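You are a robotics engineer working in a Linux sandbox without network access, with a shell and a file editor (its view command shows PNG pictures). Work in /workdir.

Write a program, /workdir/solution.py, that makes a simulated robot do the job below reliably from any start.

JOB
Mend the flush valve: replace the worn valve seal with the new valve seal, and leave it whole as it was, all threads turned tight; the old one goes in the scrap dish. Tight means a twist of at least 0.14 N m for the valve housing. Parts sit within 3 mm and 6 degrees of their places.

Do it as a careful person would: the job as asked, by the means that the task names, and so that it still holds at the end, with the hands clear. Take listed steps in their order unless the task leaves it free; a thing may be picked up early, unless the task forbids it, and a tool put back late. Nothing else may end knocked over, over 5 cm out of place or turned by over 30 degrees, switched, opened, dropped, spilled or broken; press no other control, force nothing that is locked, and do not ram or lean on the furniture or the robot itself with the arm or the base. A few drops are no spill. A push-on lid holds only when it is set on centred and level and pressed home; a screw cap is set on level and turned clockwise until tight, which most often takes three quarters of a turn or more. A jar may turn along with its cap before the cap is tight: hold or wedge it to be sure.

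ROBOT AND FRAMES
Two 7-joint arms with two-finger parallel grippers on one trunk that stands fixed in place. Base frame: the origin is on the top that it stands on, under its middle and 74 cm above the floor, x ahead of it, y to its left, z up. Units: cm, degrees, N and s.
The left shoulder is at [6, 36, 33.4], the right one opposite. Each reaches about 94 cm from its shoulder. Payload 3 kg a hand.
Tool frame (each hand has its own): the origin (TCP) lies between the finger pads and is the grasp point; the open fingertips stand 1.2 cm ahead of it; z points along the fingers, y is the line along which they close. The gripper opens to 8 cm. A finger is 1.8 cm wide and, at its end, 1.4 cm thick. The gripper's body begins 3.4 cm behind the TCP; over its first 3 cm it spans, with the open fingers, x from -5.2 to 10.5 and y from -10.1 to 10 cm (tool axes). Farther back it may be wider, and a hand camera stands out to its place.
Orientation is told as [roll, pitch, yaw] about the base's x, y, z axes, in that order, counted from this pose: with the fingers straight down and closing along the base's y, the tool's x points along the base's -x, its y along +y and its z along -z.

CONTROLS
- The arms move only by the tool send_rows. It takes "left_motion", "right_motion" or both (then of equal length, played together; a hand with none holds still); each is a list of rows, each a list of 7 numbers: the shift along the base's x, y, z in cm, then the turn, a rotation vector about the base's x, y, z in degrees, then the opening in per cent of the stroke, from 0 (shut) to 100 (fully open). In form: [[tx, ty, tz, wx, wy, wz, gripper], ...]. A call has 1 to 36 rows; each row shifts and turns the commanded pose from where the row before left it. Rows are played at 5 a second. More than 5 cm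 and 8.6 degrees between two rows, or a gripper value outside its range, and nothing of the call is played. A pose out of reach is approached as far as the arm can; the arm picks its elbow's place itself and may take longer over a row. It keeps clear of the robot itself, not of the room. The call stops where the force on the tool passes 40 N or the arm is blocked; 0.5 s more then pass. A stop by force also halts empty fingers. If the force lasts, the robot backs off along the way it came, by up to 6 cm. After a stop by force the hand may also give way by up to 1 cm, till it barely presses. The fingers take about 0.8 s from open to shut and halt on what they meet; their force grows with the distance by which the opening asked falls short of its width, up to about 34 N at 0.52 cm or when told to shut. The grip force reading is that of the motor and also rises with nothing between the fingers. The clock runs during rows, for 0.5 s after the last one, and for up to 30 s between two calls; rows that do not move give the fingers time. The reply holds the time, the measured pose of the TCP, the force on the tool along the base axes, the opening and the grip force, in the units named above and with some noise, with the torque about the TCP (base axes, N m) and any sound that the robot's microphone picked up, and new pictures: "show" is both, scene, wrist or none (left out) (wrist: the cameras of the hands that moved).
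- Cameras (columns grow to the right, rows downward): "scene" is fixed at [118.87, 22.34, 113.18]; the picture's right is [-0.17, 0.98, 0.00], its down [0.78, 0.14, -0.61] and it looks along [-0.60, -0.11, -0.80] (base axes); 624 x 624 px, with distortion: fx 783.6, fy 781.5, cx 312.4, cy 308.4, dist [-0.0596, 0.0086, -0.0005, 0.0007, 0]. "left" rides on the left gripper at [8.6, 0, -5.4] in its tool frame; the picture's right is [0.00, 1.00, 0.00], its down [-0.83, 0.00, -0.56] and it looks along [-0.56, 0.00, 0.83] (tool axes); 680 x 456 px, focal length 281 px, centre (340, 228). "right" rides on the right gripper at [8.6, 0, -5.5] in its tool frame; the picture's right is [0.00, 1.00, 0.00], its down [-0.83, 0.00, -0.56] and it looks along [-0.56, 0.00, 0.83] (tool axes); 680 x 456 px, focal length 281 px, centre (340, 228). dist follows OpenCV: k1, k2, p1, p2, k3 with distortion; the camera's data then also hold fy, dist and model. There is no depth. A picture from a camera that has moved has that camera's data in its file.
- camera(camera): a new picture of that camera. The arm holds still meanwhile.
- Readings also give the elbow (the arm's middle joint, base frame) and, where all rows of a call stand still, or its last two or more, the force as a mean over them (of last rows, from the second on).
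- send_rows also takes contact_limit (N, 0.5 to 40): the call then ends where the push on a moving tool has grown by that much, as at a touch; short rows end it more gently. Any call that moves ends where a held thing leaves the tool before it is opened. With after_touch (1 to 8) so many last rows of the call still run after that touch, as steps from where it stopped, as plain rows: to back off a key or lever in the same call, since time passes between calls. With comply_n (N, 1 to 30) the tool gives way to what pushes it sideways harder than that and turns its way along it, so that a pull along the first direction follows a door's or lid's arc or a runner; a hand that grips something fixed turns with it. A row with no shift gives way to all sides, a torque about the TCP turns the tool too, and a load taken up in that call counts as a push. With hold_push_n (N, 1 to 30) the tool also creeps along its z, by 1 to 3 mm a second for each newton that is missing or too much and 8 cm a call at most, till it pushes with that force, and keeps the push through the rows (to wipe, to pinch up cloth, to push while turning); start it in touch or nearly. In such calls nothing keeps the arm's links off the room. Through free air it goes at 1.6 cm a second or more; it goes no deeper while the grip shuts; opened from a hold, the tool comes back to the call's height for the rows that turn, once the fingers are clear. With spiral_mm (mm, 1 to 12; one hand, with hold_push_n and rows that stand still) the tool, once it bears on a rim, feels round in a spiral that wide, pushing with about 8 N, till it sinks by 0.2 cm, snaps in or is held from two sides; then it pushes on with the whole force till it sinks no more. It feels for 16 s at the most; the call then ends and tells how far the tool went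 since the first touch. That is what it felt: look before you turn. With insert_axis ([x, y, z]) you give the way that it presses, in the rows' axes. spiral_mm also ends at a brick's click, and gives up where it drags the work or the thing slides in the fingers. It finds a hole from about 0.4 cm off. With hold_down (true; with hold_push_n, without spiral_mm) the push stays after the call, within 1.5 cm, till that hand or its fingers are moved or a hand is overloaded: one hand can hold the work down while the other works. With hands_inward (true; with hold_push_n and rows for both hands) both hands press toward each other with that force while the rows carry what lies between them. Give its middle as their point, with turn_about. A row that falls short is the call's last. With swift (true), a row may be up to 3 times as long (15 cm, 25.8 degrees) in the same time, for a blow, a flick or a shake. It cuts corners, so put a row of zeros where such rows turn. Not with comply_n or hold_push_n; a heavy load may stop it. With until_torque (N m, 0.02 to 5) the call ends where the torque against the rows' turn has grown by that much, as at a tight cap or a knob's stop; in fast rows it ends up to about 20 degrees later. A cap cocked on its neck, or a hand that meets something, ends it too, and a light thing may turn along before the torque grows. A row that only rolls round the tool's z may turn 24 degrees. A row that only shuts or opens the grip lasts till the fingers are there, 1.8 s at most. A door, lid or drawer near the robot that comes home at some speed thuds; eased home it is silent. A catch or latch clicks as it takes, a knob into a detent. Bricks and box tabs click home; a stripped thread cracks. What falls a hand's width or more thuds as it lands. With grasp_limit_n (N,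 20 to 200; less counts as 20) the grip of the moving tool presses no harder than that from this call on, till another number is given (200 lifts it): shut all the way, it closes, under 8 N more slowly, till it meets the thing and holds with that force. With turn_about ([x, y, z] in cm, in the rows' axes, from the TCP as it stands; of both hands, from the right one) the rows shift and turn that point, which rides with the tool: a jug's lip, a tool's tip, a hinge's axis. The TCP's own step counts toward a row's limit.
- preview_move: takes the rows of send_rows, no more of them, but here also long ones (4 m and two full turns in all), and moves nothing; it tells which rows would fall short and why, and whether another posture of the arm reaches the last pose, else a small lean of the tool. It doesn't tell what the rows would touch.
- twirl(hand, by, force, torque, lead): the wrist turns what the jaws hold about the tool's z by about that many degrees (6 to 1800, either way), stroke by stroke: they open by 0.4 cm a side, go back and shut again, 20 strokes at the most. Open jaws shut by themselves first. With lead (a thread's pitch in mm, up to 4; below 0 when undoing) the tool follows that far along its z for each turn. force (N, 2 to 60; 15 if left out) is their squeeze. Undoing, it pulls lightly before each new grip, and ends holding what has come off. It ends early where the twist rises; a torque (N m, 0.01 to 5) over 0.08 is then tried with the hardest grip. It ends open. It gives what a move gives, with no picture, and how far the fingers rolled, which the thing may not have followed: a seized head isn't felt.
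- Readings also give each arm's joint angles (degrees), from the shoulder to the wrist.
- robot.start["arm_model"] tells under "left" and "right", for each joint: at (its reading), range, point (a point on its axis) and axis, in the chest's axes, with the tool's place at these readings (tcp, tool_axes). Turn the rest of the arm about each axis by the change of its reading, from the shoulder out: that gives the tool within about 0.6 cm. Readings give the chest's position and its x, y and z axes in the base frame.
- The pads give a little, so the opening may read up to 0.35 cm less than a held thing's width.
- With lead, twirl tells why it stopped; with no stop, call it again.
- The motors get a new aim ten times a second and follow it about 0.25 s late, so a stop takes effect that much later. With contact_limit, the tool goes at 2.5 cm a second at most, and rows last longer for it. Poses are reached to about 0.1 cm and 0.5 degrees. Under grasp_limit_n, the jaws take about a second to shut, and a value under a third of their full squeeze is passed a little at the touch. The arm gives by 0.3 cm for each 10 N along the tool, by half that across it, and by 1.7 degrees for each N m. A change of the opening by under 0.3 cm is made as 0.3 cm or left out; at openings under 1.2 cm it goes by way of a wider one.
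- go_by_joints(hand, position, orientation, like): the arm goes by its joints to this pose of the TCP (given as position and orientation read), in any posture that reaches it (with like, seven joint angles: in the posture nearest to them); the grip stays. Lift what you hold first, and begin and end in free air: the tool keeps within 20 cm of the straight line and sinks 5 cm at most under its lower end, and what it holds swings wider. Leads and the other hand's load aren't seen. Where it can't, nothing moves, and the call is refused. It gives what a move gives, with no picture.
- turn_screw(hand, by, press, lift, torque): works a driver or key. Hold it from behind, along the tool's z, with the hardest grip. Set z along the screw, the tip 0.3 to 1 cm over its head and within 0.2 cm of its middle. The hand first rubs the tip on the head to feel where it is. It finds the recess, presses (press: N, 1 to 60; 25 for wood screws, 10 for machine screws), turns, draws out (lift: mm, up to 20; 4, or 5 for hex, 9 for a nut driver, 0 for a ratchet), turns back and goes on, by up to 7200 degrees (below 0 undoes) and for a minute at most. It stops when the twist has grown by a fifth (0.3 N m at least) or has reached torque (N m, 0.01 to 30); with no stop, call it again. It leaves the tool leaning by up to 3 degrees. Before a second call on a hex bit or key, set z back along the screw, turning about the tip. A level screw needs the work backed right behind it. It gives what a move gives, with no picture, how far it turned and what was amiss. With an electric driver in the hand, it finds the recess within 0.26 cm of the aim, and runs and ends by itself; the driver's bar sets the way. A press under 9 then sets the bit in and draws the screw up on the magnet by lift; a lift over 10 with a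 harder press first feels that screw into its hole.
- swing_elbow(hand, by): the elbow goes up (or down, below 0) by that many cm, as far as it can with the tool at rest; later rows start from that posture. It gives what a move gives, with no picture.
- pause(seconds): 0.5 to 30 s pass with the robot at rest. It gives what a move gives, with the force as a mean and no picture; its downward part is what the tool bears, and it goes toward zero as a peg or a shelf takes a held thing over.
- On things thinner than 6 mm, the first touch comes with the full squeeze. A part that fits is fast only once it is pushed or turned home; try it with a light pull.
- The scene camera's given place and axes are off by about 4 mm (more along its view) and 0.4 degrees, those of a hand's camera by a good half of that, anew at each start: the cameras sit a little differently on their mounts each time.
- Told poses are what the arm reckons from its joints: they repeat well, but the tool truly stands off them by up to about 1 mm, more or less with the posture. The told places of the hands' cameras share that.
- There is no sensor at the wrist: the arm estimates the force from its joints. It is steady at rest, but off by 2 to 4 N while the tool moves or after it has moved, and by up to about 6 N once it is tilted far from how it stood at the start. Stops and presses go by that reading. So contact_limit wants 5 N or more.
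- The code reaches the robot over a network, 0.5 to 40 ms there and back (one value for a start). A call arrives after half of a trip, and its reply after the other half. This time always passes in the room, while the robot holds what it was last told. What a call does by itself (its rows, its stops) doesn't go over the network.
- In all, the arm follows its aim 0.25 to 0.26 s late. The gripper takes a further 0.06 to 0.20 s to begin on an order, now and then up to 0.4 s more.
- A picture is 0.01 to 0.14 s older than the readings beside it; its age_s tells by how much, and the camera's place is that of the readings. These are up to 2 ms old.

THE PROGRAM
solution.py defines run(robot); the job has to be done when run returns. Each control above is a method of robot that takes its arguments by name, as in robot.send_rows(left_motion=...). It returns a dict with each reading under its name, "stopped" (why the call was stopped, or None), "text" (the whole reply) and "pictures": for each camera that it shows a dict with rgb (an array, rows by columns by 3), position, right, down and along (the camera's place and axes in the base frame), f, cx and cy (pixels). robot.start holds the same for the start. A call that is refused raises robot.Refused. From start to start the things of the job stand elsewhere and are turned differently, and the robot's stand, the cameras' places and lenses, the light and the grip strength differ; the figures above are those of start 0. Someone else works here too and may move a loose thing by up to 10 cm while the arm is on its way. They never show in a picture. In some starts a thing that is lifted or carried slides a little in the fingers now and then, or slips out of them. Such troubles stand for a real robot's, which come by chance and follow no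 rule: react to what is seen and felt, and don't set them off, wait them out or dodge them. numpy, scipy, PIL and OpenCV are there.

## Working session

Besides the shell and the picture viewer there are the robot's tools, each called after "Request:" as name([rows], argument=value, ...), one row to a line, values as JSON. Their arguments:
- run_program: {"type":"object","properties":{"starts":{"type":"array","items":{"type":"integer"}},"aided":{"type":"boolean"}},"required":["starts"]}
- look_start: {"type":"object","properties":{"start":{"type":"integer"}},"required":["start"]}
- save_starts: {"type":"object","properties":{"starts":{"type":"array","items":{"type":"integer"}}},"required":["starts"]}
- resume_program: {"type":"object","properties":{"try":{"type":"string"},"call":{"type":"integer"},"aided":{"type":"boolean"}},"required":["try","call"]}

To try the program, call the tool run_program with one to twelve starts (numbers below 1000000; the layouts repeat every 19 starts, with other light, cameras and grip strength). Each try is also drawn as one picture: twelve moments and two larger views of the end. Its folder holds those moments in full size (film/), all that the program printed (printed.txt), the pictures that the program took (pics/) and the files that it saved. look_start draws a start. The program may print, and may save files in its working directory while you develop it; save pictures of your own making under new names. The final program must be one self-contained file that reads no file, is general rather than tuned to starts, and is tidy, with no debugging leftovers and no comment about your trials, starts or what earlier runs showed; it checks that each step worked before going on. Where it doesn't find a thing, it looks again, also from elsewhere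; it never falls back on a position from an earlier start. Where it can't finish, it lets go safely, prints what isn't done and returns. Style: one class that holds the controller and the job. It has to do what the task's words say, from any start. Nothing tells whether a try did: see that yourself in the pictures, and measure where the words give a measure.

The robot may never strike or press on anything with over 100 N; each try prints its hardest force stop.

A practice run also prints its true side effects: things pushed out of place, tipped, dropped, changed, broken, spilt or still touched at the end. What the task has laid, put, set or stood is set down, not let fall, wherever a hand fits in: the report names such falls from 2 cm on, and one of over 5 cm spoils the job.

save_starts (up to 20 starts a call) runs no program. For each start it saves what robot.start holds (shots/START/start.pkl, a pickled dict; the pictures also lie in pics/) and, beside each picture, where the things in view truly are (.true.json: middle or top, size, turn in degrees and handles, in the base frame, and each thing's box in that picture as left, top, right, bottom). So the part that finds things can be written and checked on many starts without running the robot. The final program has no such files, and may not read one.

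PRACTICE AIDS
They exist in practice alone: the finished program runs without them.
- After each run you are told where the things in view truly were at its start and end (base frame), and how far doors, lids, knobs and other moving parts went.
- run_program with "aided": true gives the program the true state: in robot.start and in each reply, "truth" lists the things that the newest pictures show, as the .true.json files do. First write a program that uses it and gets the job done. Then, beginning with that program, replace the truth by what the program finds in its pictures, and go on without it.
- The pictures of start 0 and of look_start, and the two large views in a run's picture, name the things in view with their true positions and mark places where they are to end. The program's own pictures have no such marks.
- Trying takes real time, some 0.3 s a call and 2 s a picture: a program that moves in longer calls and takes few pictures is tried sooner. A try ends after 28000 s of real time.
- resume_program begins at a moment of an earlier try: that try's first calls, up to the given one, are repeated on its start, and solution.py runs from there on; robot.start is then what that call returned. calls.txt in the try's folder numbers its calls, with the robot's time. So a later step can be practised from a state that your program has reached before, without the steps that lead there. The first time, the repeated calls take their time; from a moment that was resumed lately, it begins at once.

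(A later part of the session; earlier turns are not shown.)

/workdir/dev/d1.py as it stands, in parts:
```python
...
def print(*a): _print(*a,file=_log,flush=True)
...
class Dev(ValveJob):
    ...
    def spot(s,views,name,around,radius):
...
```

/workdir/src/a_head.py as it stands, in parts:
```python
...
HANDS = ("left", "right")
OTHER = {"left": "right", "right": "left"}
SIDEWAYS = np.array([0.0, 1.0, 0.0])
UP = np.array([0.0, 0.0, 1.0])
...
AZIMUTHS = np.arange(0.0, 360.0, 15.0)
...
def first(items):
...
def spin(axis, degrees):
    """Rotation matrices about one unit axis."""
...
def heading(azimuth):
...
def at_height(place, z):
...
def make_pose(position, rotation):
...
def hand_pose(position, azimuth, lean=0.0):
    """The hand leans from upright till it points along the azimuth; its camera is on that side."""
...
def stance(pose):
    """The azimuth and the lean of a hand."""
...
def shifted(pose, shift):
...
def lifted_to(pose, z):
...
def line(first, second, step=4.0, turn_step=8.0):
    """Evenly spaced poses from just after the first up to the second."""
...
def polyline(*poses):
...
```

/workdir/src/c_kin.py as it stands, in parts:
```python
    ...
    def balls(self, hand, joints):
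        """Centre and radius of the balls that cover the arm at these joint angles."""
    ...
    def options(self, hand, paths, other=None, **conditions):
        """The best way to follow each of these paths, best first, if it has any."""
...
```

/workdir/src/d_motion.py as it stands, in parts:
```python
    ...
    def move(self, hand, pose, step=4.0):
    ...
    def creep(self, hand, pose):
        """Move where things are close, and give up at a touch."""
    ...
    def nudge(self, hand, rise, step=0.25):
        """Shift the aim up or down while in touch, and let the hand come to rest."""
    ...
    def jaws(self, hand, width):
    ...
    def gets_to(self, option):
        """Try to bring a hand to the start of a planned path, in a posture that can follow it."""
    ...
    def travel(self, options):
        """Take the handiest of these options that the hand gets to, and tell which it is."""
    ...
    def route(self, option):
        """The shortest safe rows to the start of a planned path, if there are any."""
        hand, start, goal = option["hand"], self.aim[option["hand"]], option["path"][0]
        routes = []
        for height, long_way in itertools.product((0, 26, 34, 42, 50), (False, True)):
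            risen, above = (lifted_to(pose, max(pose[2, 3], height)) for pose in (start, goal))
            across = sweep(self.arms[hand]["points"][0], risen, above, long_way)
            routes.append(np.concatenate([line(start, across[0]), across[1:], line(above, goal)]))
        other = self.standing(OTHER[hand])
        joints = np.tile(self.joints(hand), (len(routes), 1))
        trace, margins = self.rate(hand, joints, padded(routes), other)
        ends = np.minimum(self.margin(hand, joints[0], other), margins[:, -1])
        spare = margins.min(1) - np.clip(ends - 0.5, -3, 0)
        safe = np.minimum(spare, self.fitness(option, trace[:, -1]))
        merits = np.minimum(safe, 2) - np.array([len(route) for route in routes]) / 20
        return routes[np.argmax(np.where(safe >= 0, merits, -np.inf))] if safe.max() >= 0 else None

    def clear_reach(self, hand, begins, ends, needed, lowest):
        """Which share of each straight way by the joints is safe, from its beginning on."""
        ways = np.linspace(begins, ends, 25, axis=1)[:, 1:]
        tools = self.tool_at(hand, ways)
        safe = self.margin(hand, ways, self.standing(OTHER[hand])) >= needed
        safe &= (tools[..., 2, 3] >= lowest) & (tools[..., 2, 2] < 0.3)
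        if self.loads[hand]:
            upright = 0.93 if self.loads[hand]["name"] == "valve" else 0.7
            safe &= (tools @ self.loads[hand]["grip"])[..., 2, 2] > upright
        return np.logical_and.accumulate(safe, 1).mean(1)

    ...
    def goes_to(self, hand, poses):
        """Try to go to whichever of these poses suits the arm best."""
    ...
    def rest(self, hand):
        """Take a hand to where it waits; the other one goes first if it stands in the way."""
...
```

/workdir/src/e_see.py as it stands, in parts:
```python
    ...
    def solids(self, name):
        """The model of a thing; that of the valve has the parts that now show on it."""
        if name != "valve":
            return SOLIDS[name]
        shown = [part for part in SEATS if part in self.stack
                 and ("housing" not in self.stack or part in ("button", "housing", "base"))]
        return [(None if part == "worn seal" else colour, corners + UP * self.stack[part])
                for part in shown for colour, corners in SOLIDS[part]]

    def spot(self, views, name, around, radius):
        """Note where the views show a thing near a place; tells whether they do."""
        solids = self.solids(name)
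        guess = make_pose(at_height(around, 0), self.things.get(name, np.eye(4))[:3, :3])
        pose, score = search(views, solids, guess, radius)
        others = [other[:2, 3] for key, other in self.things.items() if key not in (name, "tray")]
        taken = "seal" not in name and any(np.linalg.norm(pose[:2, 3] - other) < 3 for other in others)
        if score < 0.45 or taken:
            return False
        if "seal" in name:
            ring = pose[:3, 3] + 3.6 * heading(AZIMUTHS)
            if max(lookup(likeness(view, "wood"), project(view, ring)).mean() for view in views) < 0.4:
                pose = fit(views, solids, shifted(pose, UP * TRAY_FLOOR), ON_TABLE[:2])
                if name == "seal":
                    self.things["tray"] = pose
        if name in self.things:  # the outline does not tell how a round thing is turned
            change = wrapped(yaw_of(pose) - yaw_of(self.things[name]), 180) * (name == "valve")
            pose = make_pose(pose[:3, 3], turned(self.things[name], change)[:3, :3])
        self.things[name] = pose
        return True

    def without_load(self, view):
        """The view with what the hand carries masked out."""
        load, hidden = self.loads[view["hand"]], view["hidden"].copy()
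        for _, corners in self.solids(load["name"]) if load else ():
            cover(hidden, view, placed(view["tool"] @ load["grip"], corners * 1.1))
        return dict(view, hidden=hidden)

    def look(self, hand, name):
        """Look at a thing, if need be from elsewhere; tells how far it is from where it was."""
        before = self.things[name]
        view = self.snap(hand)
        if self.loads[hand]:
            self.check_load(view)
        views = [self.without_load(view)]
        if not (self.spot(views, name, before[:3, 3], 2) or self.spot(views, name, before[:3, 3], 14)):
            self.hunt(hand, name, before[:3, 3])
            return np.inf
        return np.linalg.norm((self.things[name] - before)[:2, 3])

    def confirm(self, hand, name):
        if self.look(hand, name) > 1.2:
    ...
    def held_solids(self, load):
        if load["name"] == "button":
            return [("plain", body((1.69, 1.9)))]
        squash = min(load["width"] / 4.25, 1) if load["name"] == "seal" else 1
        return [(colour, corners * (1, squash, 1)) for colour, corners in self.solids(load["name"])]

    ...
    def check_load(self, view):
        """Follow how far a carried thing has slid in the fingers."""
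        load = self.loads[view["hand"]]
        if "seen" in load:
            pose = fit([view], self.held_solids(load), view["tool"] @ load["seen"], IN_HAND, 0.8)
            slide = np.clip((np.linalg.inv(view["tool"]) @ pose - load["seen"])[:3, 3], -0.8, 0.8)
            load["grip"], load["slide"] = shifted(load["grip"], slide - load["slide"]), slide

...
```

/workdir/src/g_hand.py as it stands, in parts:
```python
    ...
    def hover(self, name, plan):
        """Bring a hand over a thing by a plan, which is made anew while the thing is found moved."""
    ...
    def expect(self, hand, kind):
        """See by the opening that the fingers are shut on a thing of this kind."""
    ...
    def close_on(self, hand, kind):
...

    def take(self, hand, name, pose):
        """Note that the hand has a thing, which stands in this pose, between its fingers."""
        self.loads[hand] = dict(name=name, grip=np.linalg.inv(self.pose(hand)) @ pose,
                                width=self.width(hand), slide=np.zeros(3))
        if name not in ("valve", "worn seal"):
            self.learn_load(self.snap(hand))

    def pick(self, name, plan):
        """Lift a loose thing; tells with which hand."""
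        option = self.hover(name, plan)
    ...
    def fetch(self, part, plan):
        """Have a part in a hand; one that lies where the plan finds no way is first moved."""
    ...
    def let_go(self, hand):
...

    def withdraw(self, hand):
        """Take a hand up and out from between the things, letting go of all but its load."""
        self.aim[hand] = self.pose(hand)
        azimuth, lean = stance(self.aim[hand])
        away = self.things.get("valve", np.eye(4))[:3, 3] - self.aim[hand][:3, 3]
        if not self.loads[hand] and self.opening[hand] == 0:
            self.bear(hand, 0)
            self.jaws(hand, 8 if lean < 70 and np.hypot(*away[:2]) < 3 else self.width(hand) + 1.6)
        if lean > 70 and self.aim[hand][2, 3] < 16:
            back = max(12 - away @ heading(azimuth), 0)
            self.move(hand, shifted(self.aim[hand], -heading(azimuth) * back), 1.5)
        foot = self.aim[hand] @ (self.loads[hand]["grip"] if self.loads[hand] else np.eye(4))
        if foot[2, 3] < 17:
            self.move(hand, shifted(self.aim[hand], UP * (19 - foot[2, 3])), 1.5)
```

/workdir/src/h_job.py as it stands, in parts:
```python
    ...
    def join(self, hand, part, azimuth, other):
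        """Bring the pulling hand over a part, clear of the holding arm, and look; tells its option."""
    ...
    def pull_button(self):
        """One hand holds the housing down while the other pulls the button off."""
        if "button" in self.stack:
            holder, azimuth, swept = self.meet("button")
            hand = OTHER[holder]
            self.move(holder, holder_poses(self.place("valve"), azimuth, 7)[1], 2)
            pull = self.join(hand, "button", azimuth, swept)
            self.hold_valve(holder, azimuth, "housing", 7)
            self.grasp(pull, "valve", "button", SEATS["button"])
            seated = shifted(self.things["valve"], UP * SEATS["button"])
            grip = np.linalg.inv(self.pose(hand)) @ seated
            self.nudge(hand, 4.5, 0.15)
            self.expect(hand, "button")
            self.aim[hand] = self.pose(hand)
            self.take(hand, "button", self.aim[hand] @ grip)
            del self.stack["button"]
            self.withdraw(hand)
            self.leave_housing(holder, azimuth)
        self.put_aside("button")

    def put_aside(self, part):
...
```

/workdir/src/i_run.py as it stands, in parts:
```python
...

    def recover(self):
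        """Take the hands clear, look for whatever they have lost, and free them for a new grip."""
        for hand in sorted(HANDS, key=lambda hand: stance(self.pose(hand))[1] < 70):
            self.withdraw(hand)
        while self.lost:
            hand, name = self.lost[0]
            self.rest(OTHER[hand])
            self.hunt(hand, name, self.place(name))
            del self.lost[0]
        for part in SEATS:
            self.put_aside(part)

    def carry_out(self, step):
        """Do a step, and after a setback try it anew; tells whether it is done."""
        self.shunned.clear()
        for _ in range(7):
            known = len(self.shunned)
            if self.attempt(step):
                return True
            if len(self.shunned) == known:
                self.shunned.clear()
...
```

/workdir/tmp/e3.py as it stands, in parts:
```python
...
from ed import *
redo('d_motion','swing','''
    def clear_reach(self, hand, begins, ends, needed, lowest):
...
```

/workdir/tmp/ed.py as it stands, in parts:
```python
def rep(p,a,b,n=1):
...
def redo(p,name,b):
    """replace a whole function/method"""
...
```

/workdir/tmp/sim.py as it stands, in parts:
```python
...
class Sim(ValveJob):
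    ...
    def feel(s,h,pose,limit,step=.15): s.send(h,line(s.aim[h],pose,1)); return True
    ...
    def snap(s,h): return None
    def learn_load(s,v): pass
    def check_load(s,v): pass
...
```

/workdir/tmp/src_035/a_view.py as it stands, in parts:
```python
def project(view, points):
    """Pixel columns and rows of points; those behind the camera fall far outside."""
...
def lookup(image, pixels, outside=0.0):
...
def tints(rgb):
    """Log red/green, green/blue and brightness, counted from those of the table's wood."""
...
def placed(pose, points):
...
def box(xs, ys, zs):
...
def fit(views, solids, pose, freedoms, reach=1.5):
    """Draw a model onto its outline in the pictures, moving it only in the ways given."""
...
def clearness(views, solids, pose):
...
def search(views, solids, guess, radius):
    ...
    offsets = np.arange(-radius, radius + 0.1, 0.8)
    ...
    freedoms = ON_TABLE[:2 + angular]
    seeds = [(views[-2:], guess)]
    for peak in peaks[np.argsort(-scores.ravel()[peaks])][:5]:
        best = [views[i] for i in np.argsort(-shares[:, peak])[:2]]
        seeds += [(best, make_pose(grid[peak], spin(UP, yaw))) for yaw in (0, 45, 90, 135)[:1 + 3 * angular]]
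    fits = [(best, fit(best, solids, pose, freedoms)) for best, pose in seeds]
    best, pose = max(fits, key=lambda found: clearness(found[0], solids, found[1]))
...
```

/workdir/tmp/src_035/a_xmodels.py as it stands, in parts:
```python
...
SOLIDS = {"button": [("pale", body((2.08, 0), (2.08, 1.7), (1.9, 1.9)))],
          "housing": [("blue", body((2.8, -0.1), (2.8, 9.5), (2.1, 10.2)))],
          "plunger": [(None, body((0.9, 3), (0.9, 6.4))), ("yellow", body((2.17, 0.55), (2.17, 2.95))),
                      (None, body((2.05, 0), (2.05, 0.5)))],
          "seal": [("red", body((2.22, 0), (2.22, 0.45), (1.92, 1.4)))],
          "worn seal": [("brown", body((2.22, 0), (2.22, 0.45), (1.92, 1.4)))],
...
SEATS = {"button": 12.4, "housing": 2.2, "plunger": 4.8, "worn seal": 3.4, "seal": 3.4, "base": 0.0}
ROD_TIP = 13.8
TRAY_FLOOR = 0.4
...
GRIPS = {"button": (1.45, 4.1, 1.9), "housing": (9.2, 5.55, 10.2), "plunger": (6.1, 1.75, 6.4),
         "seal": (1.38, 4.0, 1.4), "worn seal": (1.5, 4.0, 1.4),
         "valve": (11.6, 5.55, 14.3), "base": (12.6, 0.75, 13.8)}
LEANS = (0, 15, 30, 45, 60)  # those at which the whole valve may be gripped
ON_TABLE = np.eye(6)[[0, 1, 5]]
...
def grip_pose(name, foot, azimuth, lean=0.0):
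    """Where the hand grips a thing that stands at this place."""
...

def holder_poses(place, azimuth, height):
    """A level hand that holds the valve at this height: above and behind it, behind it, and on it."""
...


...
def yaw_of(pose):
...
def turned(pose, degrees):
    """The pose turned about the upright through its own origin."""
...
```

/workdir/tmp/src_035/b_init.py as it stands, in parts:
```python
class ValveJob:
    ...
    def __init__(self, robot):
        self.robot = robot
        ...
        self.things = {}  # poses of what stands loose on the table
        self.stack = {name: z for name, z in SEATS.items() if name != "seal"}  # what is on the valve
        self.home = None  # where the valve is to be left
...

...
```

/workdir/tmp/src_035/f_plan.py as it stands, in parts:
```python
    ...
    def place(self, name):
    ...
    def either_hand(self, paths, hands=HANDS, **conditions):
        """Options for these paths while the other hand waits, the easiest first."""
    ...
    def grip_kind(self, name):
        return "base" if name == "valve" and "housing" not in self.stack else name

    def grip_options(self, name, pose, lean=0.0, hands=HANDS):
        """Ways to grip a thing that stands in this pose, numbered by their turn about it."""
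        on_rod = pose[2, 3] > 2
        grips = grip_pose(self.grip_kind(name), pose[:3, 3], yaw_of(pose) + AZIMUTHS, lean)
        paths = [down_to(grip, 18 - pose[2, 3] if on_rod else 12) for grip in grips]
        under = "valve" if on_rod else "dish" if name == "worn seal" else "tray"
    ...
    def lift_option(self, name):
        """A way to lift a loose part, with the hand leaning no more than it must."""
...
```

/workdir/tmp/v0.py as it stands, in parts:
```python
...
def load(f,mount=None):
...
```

```bash
cd /workdir && grep -h "DROPPED\|view\|Error\|resume" runs/04[45]*/log.txt | cut -c1-330
```

```text
resume (np.float64(0.0), '/workdir/runs/038_start54/state_6.pkl')
DROPPED housing [62.92 14.94 21.16] (array([55.9, 41.2, -1.2]), -168.0, 90) {'name': 'valve float', 'centre': [63.0, -7.6, 1.8], 'size': [4.4, 4.4, 2.6], 'yaw': 31.0, 'tilt': 0, 'foot_top_z': [0.5, 3.1]}
  view 234 {'name': 'valve housing', 'centre': [55.9, 41.2, 2.9], 'size': [5.7, 5.7, 10.2], 'yaw': -168.0, 'tilt': 90, 'foot_top_z': [-1.2, 6.9]}
  view 237 {'name': 'valve housing', 'centre': [55.9, 41.2, 2.9], 'size': [5.7, 5.7, 10.2], 'yaw': -168.0, 'tilt': 90, 'foot_top_z': [-1.2, 6.9]}
DROPPED plunger [63.05 -7.52 18.11] (array([62.8, -6.6,  0. ]), 34.0, 0) {'name': 'valve float', 'centre': [62.8, -6.6, 1.8], 'size': [4.4, 4.4, 2.6], 'yaw': 22.0, 'tilt': 0, 'foot_top_z': [0.5, 3.1]}
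  view 256 {'name': 'valve plunger', 'centre': [62.8, -6.6, 3.2], 'size': [4.2, 4.0, 6.4], 'yaw': 34.0, 'tilt': 0, 'foot_top_z': [0.0, 6.4]}
  view 259 {'name': 'valve plunger', 'centre': [62.8, -6.6, 3.2], 'size': [4.2, 4.0, 6.4], 'yaw': 34.0, 'tilt': 0, 'foot_top_z': [0.0, 6.4]}
DROPPED button [56.83  2.89 13.46] (array([55.5,  0.3, -0.6]), -4.0, 86) {'name': 'valve float', 'centre': [62.8, -6.6, 1.8], 'size': [4.4, 4.4, 2.6], 'yaw': 22.0, 'tilt': 0, 'foot_top_z': [0.5, 3.1]}
  view 278 {'name': 'flush button', 'centre': [55.5, 0.3, 2.1], 'size': [4.2, 4.2, 1.9], 'yaw': -4.0, 'tilt': 86, 'foot_top_z': [-0.6, 4.8]}
  view 281 {'name': 'flush button', 'centre': [55.5, 0.3, 2.1], 'size': [4.2, 4.2, 1.9], 'yaw': -4.0, 'tilt': 86, 'foot_top_z': [-0.6, 4.8]}
DROPPED seal [ 39.61 -35.21  13.87] (array([ 40.1, -35.6,   0.4]), 67.0, 0) {'name': 'valve float', 'centre': [62.8, -6.6, 1.8], 'size': [4.4, 4.4, 2.6], 'yaw': 22.0, 'tilt': 0, 'foot_top_z': [0.5, 3.1]}
  view 302 {'name': 'new valve seal', 'centre': [40.1, -35.6, 1.1], 'size': [4.6, 4.4, 1.4], 'yaw': 67.0, 'tilt': 0, 'foot_top_z': [0.4, 1.8]}
  view 305 {'name': 'new valve seal', 'centre': [40.1, -35.6, 1.1], 'size': [4.6, 4.4, 1.4], 'yaw': 67.0, 'tilt': 0, 'foot_top_z': [0.4, 1.8]}
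resume (np.float64(51.43), '/workdir/runs/038_start45/state_6.pkl')
DROPPED housing [ 34.54 -26.35  21.18] (array([ 36.4, -18.2,  -1. ]), 172.0, 90) {'name': 'valve float', 'centre': [60.2, -3.0, 1.8], 'size': [4.4, 4.4, 2.6], 'yaw': 61.0, 'tilt': 0, 'foot_top_z': [0.5, 3.1]}
  view 259 {'name': 'valve housing', 'centre': [36.4, -18.2, 2.9], 'size': [5.7, 5.7, 10.2], 'yaw': 172.0, 'tilt': 90, 'foot_top_z': [-1.0, 6.8]}
DROPPED plunger [60.24 -2.77 18.07] (array([59.3, -2. ,  0. ]), 65.0, 0) {'name': 'valve float', 'centre': [59.3, -2.0, 1.8], 'size': [4.4, 4.4, 2.6], 'yaw': 61.0, 'tilt': 0, 'foot_top_z': [0.5, 3.1]}
  view 283 {'name': 'valve plunger', 'centre': [59.3, -2.0, 3.2], 'size': [4.2, 4.0, 6.4], 'yaw': 65.0, 'tilt': 0, 'foot_top_z': [0.0, 6.4]}
  view 286 {'name': 'valve plunger', 'centre': [59.3, -2.0, 3.2], 'size': [4.2, 4.0, 6.4], 'yaw': 65.0, 'tilt': 0, 'foot_top_z': [0.0, 6.4]}
DROPPED button [57.75  9.39 13.52] (array([58.6,  6.8,  0. ]), 109.0, 0) {'name': 'valve float', 'centre': [59.3, -2.0, 1.8], 'size': [4.4, 4.4, 2.6], 'yaw': 61.0, 'tilt': 0, 'foot_top_z': [0.5, 3.1]}
  view 312 {'name': 'flush button', 'centre': [58.6, 6.8, 1.0], 'size': [4.2, 4.2, 1.9], 'yaw': 109.0, 'tilt': 0, 'foot_top_z': [0.0, 1.9]}
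  view 315 {'name': 'flush button', 'centre': [58.6, 6.8, 1.0], 'size': [4.2, 4.2, 1.9], 'yaw': 109.0, 'tilt': 0, 'foot_top_z': [0.0, 1.9]}
```

```bash
cd /workdir && python tmp/vw.py tmp/o.png 3 044_start54:234 044_start54:237 044_start54:278 044_start54:281:240,150,440,300 045_start44:315:240,150,440,300 038_start41:321:240,150,440,300 038_start41:324:200,180,480,390 038_start41:309:200,180,480,390 038_start41:306:240,150,440,300
```

```text
(no output)
```

View /workdir/tmp/o.png

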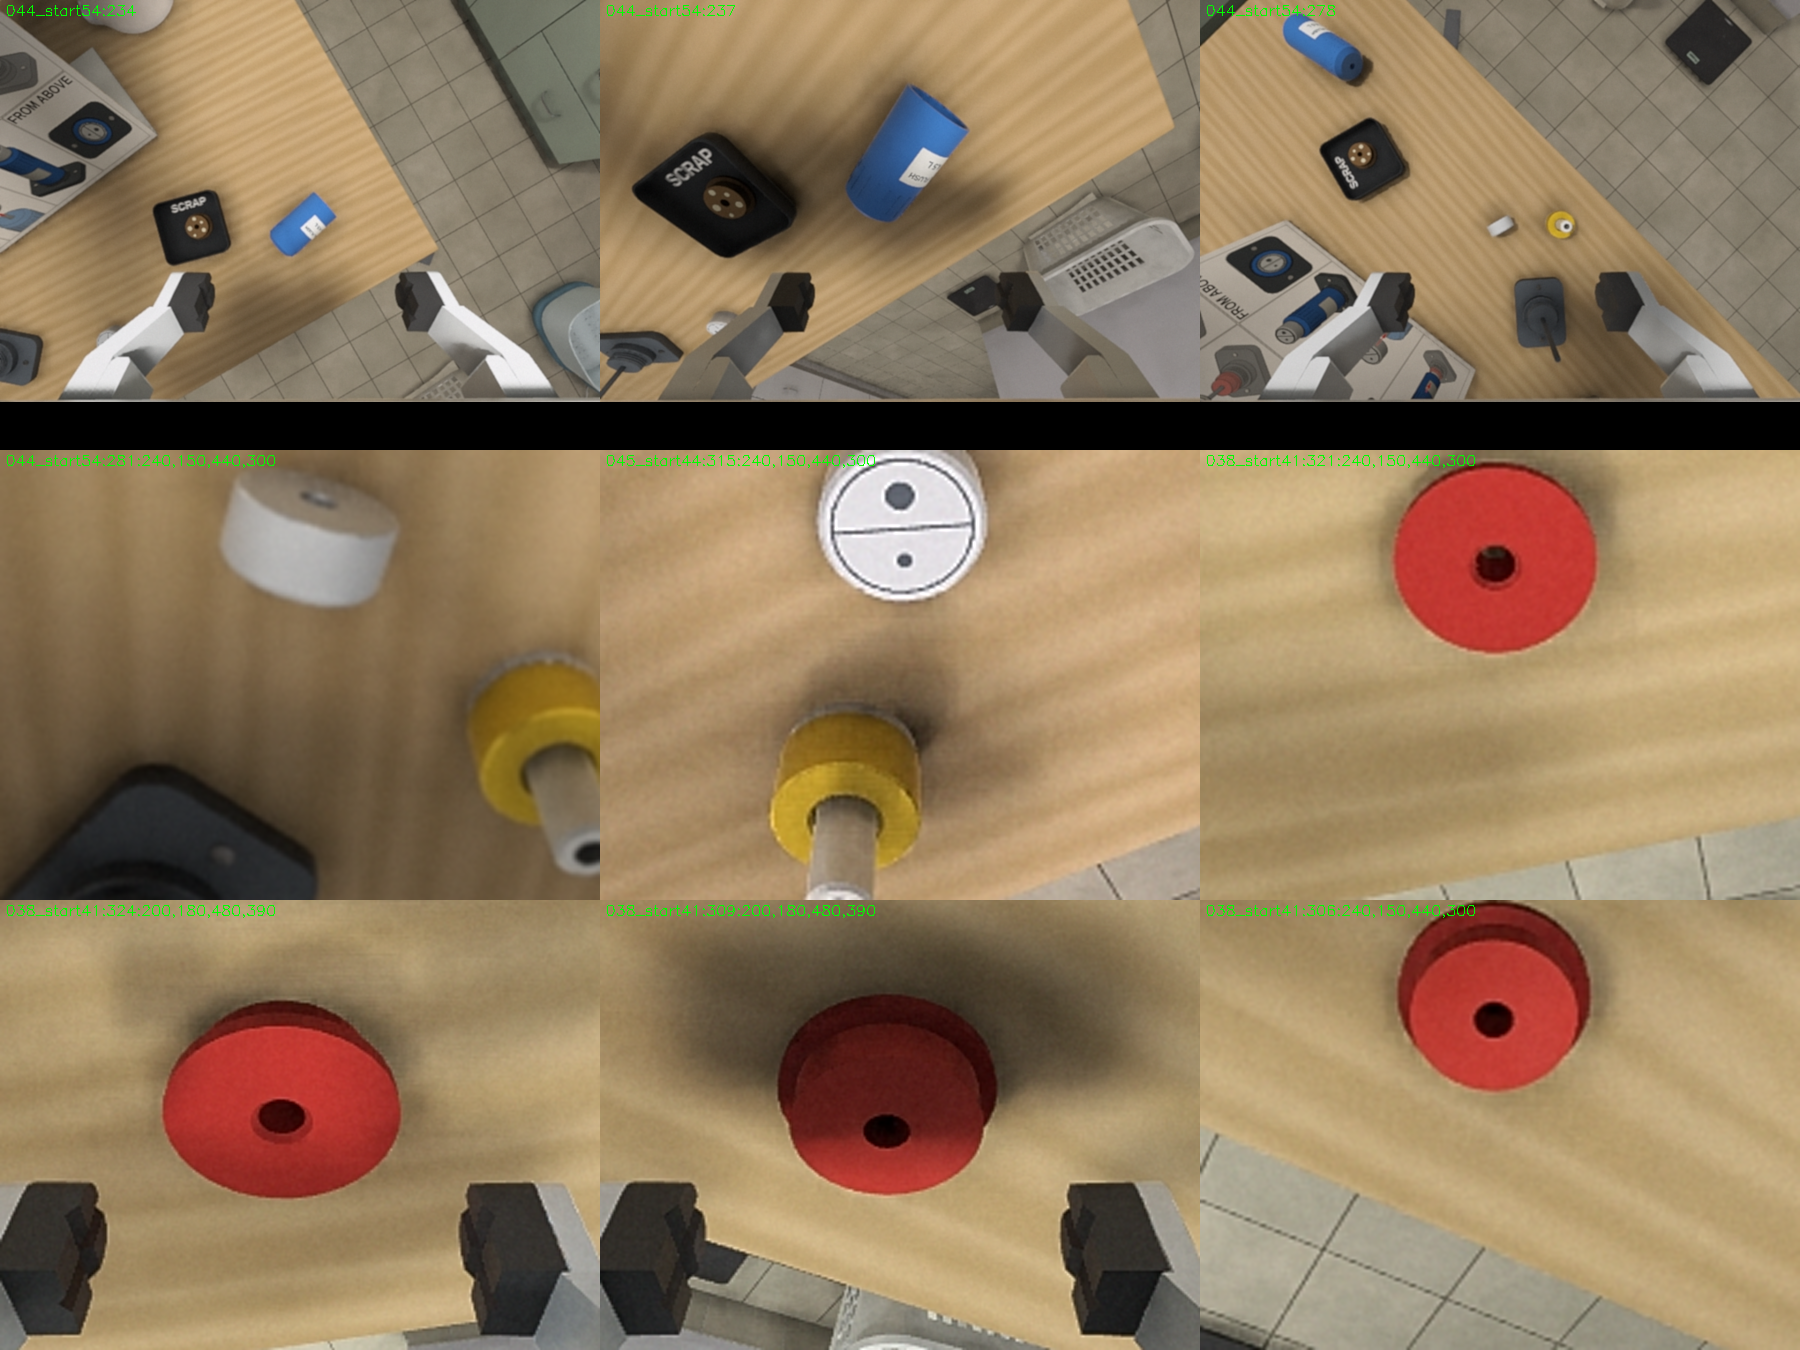

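```bash
cd /workdir && cat > tmp/t13.py <<'EOF'
import pickle,numpy as np,glob,re
exec(''.join(open(f).read() for f in sorted(glob.glob('src/[a-y]_*.py'))))
np.set_printoptions(precision=2,suppress=True,linewidth=200)
def V(r,n):
    v=pickle.load(open(f'runs/{r}/v{n:03d}.pkl','rb')); v['tint']=tints(v['rgb']); return v
def sc(views):
    t=views[-1]['truth']['new valve seal']; g=make_pose((*t['centre'][:2],t['foot_top_z'][0]),np.eye(3))
    o=[]
    for tilt in (0,180):
        T=make_pose(UP*1.4*tilt/180,spin(SIDEWAYS,tilt)); S=[(c,placed(T,p)) for c,p in SOLIDS['seal']]
        p=fit(views,S,g,ON_TABLE[:2]); o.append(round(clearness(views,S,p),3))
    return t['tilt'],round(views[-1]['tool'][2,3],1),o,round(o[0]-o[1],3)
if __name__=='__main__':
  for d in sorted(glob.glob('runs/038*')):
    r=d[5:]
    for n in re.findall(r'spot#(\d+) seal 2 \[',open(d+'/log.txt').read())[:6]:
        print(r,n,sc([V(r,int(n))]))
EOF
python tmp/t13.py
```

```text
038_start24 267 (0, np.float64(13.8), [np.float32(0.945), np.float32(0.926)], np.float32(0.019))
038_start24 270 (0, np.float64(4.9), [np.float32(0.928), np.float32(0.446)], np.float32(0.482))
038_start24 285 (0, np.float64(13.5), [np.float32(0.914), np.float32(0.767)], np.float32(0.147))
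038_start24 287 (0, np.float64(13.4), [np.float32(0.908), np.float32(0.88)], np.float32(0.028))
038_start24 290 (0, np.float64(4.4), [np.float32(0.89), np.float32(0.651)], np.float32(0.239))
038_start37 233 (0, np.float64(13.8), [np.float32(0.932), np.float32(0.922)], np.float32(0.01))
038_start37 236 (0, np.float64(4.8), [np.float32(0.914), np.float32(0.49)], np.float32(0.424))
038_start37 253 (0, np.float64(13.5), [np.float32(0.875), np.float32(0.85)], np.float32(0.025))
038_start37 255 (0, np.float64(13.5), [np.float32(0.907), np.float32(0.876)], np.float32(0.031))
038_start37 258 (0, np.float64(4.3), [np.float32(0.881), np.float32(0.62)], np.float32(0.261))
038_start38 222 (0, np.float64(13.7), [np.float32(0.943), np.float32(0.929)], np.float32(0.014))
038_start38 225 (0, np.float64(4.8), [np.float32(0.927), np.float32(0.703)], np.float32(0.224))
038_start38 239 (0, np.float64(13.5), [np.float32(0.919), np.float32(0.92)], np.float32(-0.001))
038_start38 242 (0, np.float64(13.4), [np.float32(0.919), np.float32(0.883)], np.float32(0.036))
038_start38 245 (0, np.float64(4.4), [np.float32(0.885), np.float32(0.662)], np.float32(0.223))
038_start39 240 (0, np.float64(13.8), [np.float32(0.942), np.float32(0.914)], np.float32(0.028))
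038_start39 243 (0, np.float64(4.8), [np.float32(0.923), np.float32(0.673)], np.float32(0.25))
038_start39 270 (0, np.float64(13.3), [np.float32(0.911), np.float32(0.893)], np.float32(0.018))
038_start39 273 (0, np.float64(13.3), [np.float32(0.917), np.float32(0.909)], np.float32(0.008))
038_start39 276 (0, np.float64(4.5), [np.float32(0.91), np.float32(0.681)], np.float32(0.229))
038_start41 287 (0, np.float64(13.7), [np.float32(0.943), np.float32(0.938)], np.float32(0.005))
038_start41 290 (0, np.float64(4.9), [np.float32(0.919), np.float32(0.65)], np.float32(0.269))
038_start41 304 (0, np.float64(13.5), [np.float32(0.916), np.float32(0.918)], np.float32(-0.002))
038_start41 306 (0, np.float64(13.4), [np.float32(0.914), np.float32(0.896)], np.float32(0.018))
038_start41 309 (0, np.float64(4.4), [np.float32(0.861), np.float32(0.635)], np.float32(0.226))
038_start41 321 (180, np.float64(13.3), [np.float32(0.817), np.float32(0.916)], np.float32(-0.099))
038_start44 216 (0, np.float64(13.7), [np.float32(0.946), np.float32(0.929)], np.float32(0.017))
038_start44 219 (0, np.float64(4.8), [np.float32(0.933), np.float32(0.683)], np.float32(0.25))
038_start45 224 (0, np.float64(13.8), [np.float32(0.931), np.float32(0.906)], np.float32(0.025))
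038_start45 227 (0, np.float64(4.8), [np.float32(0.882), np.float32(0.626)], np.float32(0.256))
038_start48 218 (0, np.float64(13.7), [np.float32(0.941), np.float32(0.903)], np.float32(0.038))
038_start48 221 (0, np.float64(4.8), [np.float32(0.895), np.float32(0.656)], np.float32(0.239))
038_start51 219 (0, np.float64(13.8), [np.float32(0.945), np.float32(0.942)], np.float32(0.003))
038_start51 222 (0, np.float64(10.7), [np.float32(0.945), np.float32(0.902)], np.float32(0.043))
038_start51 231 (0, np.float64(13.8), [np.float32(0.944), np.float32(0.94)], np.float32(0.004))
038_start51 234 (0, np.float64(11.1), [np.float32(0.946), np.float32(0.918)], np.float32(0.028))
038_start51 243 (0, np.float64(13.8), [np.float32(0.945), np.float32(0.945)], np.float32(0.0))
038_start51 246 (0, np.float64(10.9), [np.float32(0.946), np.float32(0.909)], np.float32(0.037))
038_start54 218 (0, np.float64(13.8), [np.float32(0.945), np.float32(0.842)], np.float32(0.103))
038_start54 221 (0, np.float64(4.8), [np.float32(0.897), np.float32(0.612)], np.float32(0.285))
038_start54 245 (0, np.float64(13.4), [np.float32(0.919), np.float32(0.865)], np.float32(0.054))
038_start54 247 (0, np.float64(13.4), [np.float32(0.919), np.float32(0.869)], np.float32(0.05))
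038_start54 250 (0, np.float64(4.4), [np.float32(0.863), np.float32(0.622)], np.float32(0.241))
038_start55 214 (0, np.float64(13.8), [np.float32(0.948), np.float32(0.908)], np.float32(0.04))
038_start55 217 (0, np.float64(4.9), [np.float32(0.936), np.float32(0.688)], np.float32(0.248))
```

```bash
cd /workdir && cp -r src tmp/src_045 && python - <<'EOF'
import sys; sys.path.insert(0,'tmp')
from ed import *
# ---- models
rep('a_xmodels','''         "valve": (11.6, 5.55, 14.3), "base": (12.6, 0.75, 13.8)}
''','''         "valve": (11.6, 5.55, 14.3), "base": (12.6, 0.75, 13.8), "lying button": (2.3, 4.1, 4.2),
         "lying housing": (3.1, 5.55, 5.6), "lying plunger": (2.4, 1.75, 4.4)}
# The tilts at which a part that has fallen can be told from its outline.
TILTS = {"button": (0, 90), "housing": (0, 90, 180), "plunger": (0, 90), "seal": (0, 180)}
# Parts on their side: the height of their axis, how far from their foot they are gripped,
# and how far the hand leans to stand them up.
LYING = {"button": (2.08, 0.95, 48), "housing": (2.8, 7.0, 90), "plunger": (2.15, 5.4, 80)}
''')
rep('a_xmodels','''def holder_poses(''','''def tipped(part, tilt):
    """The pose of a part that lies on its side (90) or on its head (180), seen from its place."""
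    foot = (-LYING[part][1], 0, LYING[part][0]) if tilt == 90 else UP * GRIPS[part][2]
    return make_pose(foot, spin(SIDEWAYS, tilt))


def markings(view, pose):
    """The light and dark on top of a standing button, ring by ring and degree by degree."""
    rings = UP * GRIPS["button"][2] + np.arange(0.6, 1.4, 0.1)[:, None, None] * heading(np.arange(360))
    light = lookup(view["tint"][..., 2], project(view, placed(pose, rings)))
    return ndimage.gaussian_filter1d(light, 3, mode="wrap") - ndimage.uniform_filter1d(light, 90, mode="wrap")


def holder_poses(''')
rep('a_view','''    seeds = [(views[-2:], guess)]
''','''    middle = at_height(coloured[0][1].mean(0), 0)
    turns = spin(UP, np.arange(8 if np.linalg.norm(middle) > 0.5 else 1 + 3 * angular) * 45)
    seeds = [(views[-2:], guess)]
''')
rep('a_view','''        seeds += [(best, make_pose(grid[peak], spin(UP, yaw))) for yaw in (0, 45, 90, 135)[:1 + 3 * angular]]
''','''        seeds += [(best, make_pose(grid[peak] + middle - turn @ middle, turn)) for turn in turns]
''')
rep('b_init','''        self.stack = {''','''        self.tilts = {}  # how far those are tipped that have fallen over
        self.markings = None  # those of the button as it sat on the valve
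        self.stack = {''')
# ---- seeing
rep('e_see','''        if name != "valve":
            return SOLIDS[name]
''','''        if name in self.tilts:
            pose = tipped(name, self.tilts[name])
            return [(colour or "pale", placed(pose, corners)) for colour, corners in SOLIDS[name]]
        if name != "valve":
            return SOLIDS[name]
''')
rep('e_see','''tells whether they do."""
        solids = self.solids(name)''','''tells how clearly they do, if at all."""
        solids = self.solids(name)''')
rep('e_see','''        if score < 0.45 or taken:
            return False
''','''        if score < 0.45 or taken:
            return 0.0
''')
rep('e_see','''                pose = fit(views, solids, shifted(pose, UP * TRAY_FLOOR), ON_TABLE[:2])
''','''                pose = fit(views, solids, shifted(pose, UP * TRAY_FLOOR), ON_TABLE[:2])
                score = clearness(views[-1:], solids, pose) if len(views) == 1 else score
''')
rep('e_see','''        if name in self.things:  # the outline''','''        if name in self.things and self.tilts.get(name) != 90:  # the outline''')
rep('e_see','''        self.things[name] = pose
        return True
''','''        self.things[name] = pose
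        return score

    def spot_fallen(self, views, name, around, radius):
        """The same for a thing that may have fallen over, which is noted too."""
        def spot_at(tilt):
            self.tilts = {part: old for part, old in {**self.tilts, name: tilt}.items() if old}
            return self.spot(views, name, around, radius)

        return spot_at(max(TILTS[name], key=spot_at) if name in TILTS else 0)
''')
redo('e_see','look','''
    def look(self, hand, name):
        """Look at a thing, and at the load on the way; tells how far it is from where it was."""
        before = self.things[name]
        view = self.snap(hand)
        if self.loads[hand]:
            self.check_load(view)
        views = [self.without_load(view)]
        if not (self.spot(views, name, before[:3, 3], 2) or self.spot(views, name, before[:3, 3], 14)):
            self.lost.append((hand, name))
            raise RuntimeError(f"the {name} is not where it was")
        return np.linalg.norm((self.things[name] - before)[:2, 3])
''')
redo('e_see','hunt','''
    def hunt(self, hand, name):
        """Look for a thing from high up, from more and more places."""
        around, views = self.place(name), []
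        self.rest(OTHER[hand])
        for offset in ((0, 0), (15, 0), (0, 15), (0, -15), (-12, 0)):
            poses = [hand_pose(at_height(around[:2] + offset, z), AZIMUTHS, 34) for z in (34, 44)]
            if self.goes_to(hand, np.concatenate(poses)):
                views.append(self.without_load(self.snap(hand)))
                if self.spot_fallen(views, name, around, 15 + 8 * len(views)):
                    return
        raise RuntimeError(f"the {name} is nowhere to be seen")

    def examine(self, part):
        """See from close by how a part rests that has fallen, and how the button is turned."""
        option = self.hover(part, lambda: self.lift_option(part))
        self.come_close(option, part, self.grip_kind(part))
        view = self.snap(option["hand"])
        self.spot_fallen([view], part, self.place(part), 3)
        if part == "button" and part not in self.tilts:
            seen = markings(view, self.things[part])
            agreement = [(np.roll(self.markings, turn, 1) * seen).sum() for turn in range(360)]
            self.things[part] = turned(self.things[part], np.argmax(agreement))
            if max(agreement) < 0.35 * (self.markings ** 2).sum():
                self.tilts[part] = 180
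        self.withdraw(option["hand"])
''')
rep('e_see','''        if load["name"] == "button":
''','''        if load["name"] == "button" and "button" not in self.tilts:
''')
rep('e_see','''        if "seen" in load:
''','''        if load["seen"] is not None:
''')
# ---- planning
rep('f_plan','''        return "base" if name == "valve" and "housing" not in self.stack else name
''','''        if self.tilts.get(name) == 90:
            return "lying " + name
        return "base" if name == "valve" and "housing" not in self.stack else name
''')
rep('f_plan','''        grips = grip_pose(self.grip_kind(name), pose[:3, 3], yaw_of(pose) + AZIMUTHS, lean)
''','''        turns = (0, 180) if self.tilts.get(name) == 90 else AZIMUTHS
        grips = grip_pose(self.grip_kind(name), pose[:3, 3], np.add(yaw_of(pose), turns), lean)
''')
rep('d_motion','''across[1:], line(above, goal)]))''','''across[1:], line(across[-1], goal)]))''')
rep('d_motion','''            upright = 0.93 if self.loads[hand]["name"] == "valve" else 0.7
            safe &= (tools @ self.loads[hand]["grip"])[..., 2, 2] > upright
''','''            safe &= (tools @ self.loads[hand]["grip"])[..., 2, 2] > self.loads[hand]["upright"]
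''')
# ---- handling
redo('g_hand','grasp','''
    def come_close(self, option, name, kind, seat=0.0):
        """Bring the open hand down to just over a thing, or over a part that sits that high on it."""
        hand, (_, width, height) = option["hand"], GRIPS[kind]
        self.jaws(hand, width + 2.2)
        over = max(self.place(name)[2] + seat + height, ROD_TIP * (name == "valve")) + 3
        self.move(hand, lifted_to(grip_pose(kind, self.place(name), *stance(option["path"][0])), over), 2)

    def grasp(self, option, name, kind, seat=0.0):
        """Come down on a thing, or on a part that sits that high on it, and grip it."""
        hand, width = option["hand"], GRIPS[kind][1]
        self.come_close(option, name, kind, seat)
        self.confirm(hand, name)
        goal = grip_pose(kind, self.place(name) + UP * seat, *stance(option["path"][0]))
        self.move(hand, lifted_to(goal, self.aim[hand][2, 3] - 1), 1)
        self.creep(hand, shifted(goal, UP * 0.6))
        self.feel(hand, goal, 7, 0.2)
        self.jaws(hand, 0)
        for _ in range(3):
            if self.width(hand) > width + 0.55:  # the fingertips have caught what it sits on
                self.jaws(hand, width + 2.2)
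                self.nudge(hand, 0.15)
                self.jaws(hand, 0)
        self.expect(hand, kind)
''')
redo('g_hand','take','''
    def take(self, hand, name, pose):
        """Note that the hand has a thing, which stands in this pose, between its fingers."""
        upright = -1 if name in self.tilts else 0.93 if name == "valve" else 0.7  # the least cosine of its tilt
        self.loads[hand] = dict(name=name, grip=np.linalg.inv(self.pose(hand)) @ pose, upright=upright,
                                width=self.width(hand), seen=None, slide=np.zeros(3))
        if name not in ("valve", "worn seal"):
            self.learn_load(self.snap(hand))
''')
rep('g_hand','''    def withdraw(self, hand):''','''    def hand_over(self, giver):
        """Pass an upside-down part to the other hand, which takes it by its top; tells how it then sits."""
        taker, load = OTHER[giver], self.loads[giver]
        part = load["grip"] @ tipped(load["name"], 180)
        grips = grip_pose(load["name"], np.zeros(3), yaw_of(np.linalg.inv(part)[:, 1:]) + np.array([0, 180]))
        back, rolls = make_pose(-9 * UP, np.eye(3)), make_pose(0 * UP, spin(UP, (45, -45)))
        meetings = hand_pose(box((38, 52), (-12, 12), (36,))[:, None, None], AZIMUTHS[::2, None], 90) @ rolls
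        self.rest(taker)
        for give in self.either_hand([polyline(pose, pose @ back) for pose in meetings.reshape(-1, 4, 4)], (giver,)):
            paths = [polyline(pose @ back, pose) for pose in give["path"][0] @ part @ grips]
            takes = self.options(taker, paths, self.balls(giver, give["trace"]), close_work=True)
            if takes and self.gets_to(give):
                self.jaws(taker, GRIPS[load["name"]][1] + 2.2)
                grip = grips[self.travel(takes)["number"]]
                self.creep(taker, self.pose(giver) @ part @ grip)
                self.close_on(taker, load["name"])
                self.let_go(giver)
                self.loads[taker] = dict(load, grip=np.linalg.inv(grip), seen=None)
                return taker
        raise RuntimeError(f"the hands cannot meet to turn the {load['name']} over")

    def set_right(self, part):
        """Stand a part that has fallen over on its foot again."""
        def top_first():
            return first(option for option in self.grip_options(part, self.things[part]) if option["number"] == 0)

        if self.tilts[part] == 90:
            hand = self.fetch(part, top_first)
            _, along, lean = LYING[part]
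            self.loads[hand].update(grip=np.linalg.inv(hand_pose(UP * along, 0, lean)), seen=None)
            del self.tilts[part]
        else:
            giver = self.fetch(part, lambda: self.lift_option(part))
            hand = self.hand_over(giver)
            del self.tilts[part]
            self.move(giver, shifted(self.aim[giver], -9 * self.aim[giver][:3, 2]), 1.5)
        self.put_aside(part)
        self.lost.append((hand, part))

    def withdraw(self, hand):''')
rep('h_job','''            grip = np.linalg.inv(self.pose(hand)) @ seated
''','''            grip = np.linalg.inv(self.pose(hand)) @ seated
            self.markings = markings(self.snap(hand), seated)
''')
redo('i_run','recover','''
    def recover(self):
        """Take the hands clear, find and set right whatever is lost, and free them for a new grip."""
        for hand in sorted(HANDS, key=lambda hand: stance(self.pose(hand))[1] < 70):
            self.withdraw(hand)
        for _ in range(3):
            while self.lost:
                hand, name = self.lost[0]
                self.hunt(hand, name)
                del self.lost[0]
                if name in TILTS:
                    self.examine(name)
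            if not self.tilts:
                break
            self.set_right(first(self.tilts))
        else:
            raise RuntimeError("a part that has fallen over does not stay on its foot")
        for part in SEATS:
            self.put_aside(part)
''')
EOF
grep -n "hunt" src/*.py
```

```text
src/e_see.py:122:    def hunt(self, hand, name):
src/i_run.py:20:                self.hunt(hand, name)
```

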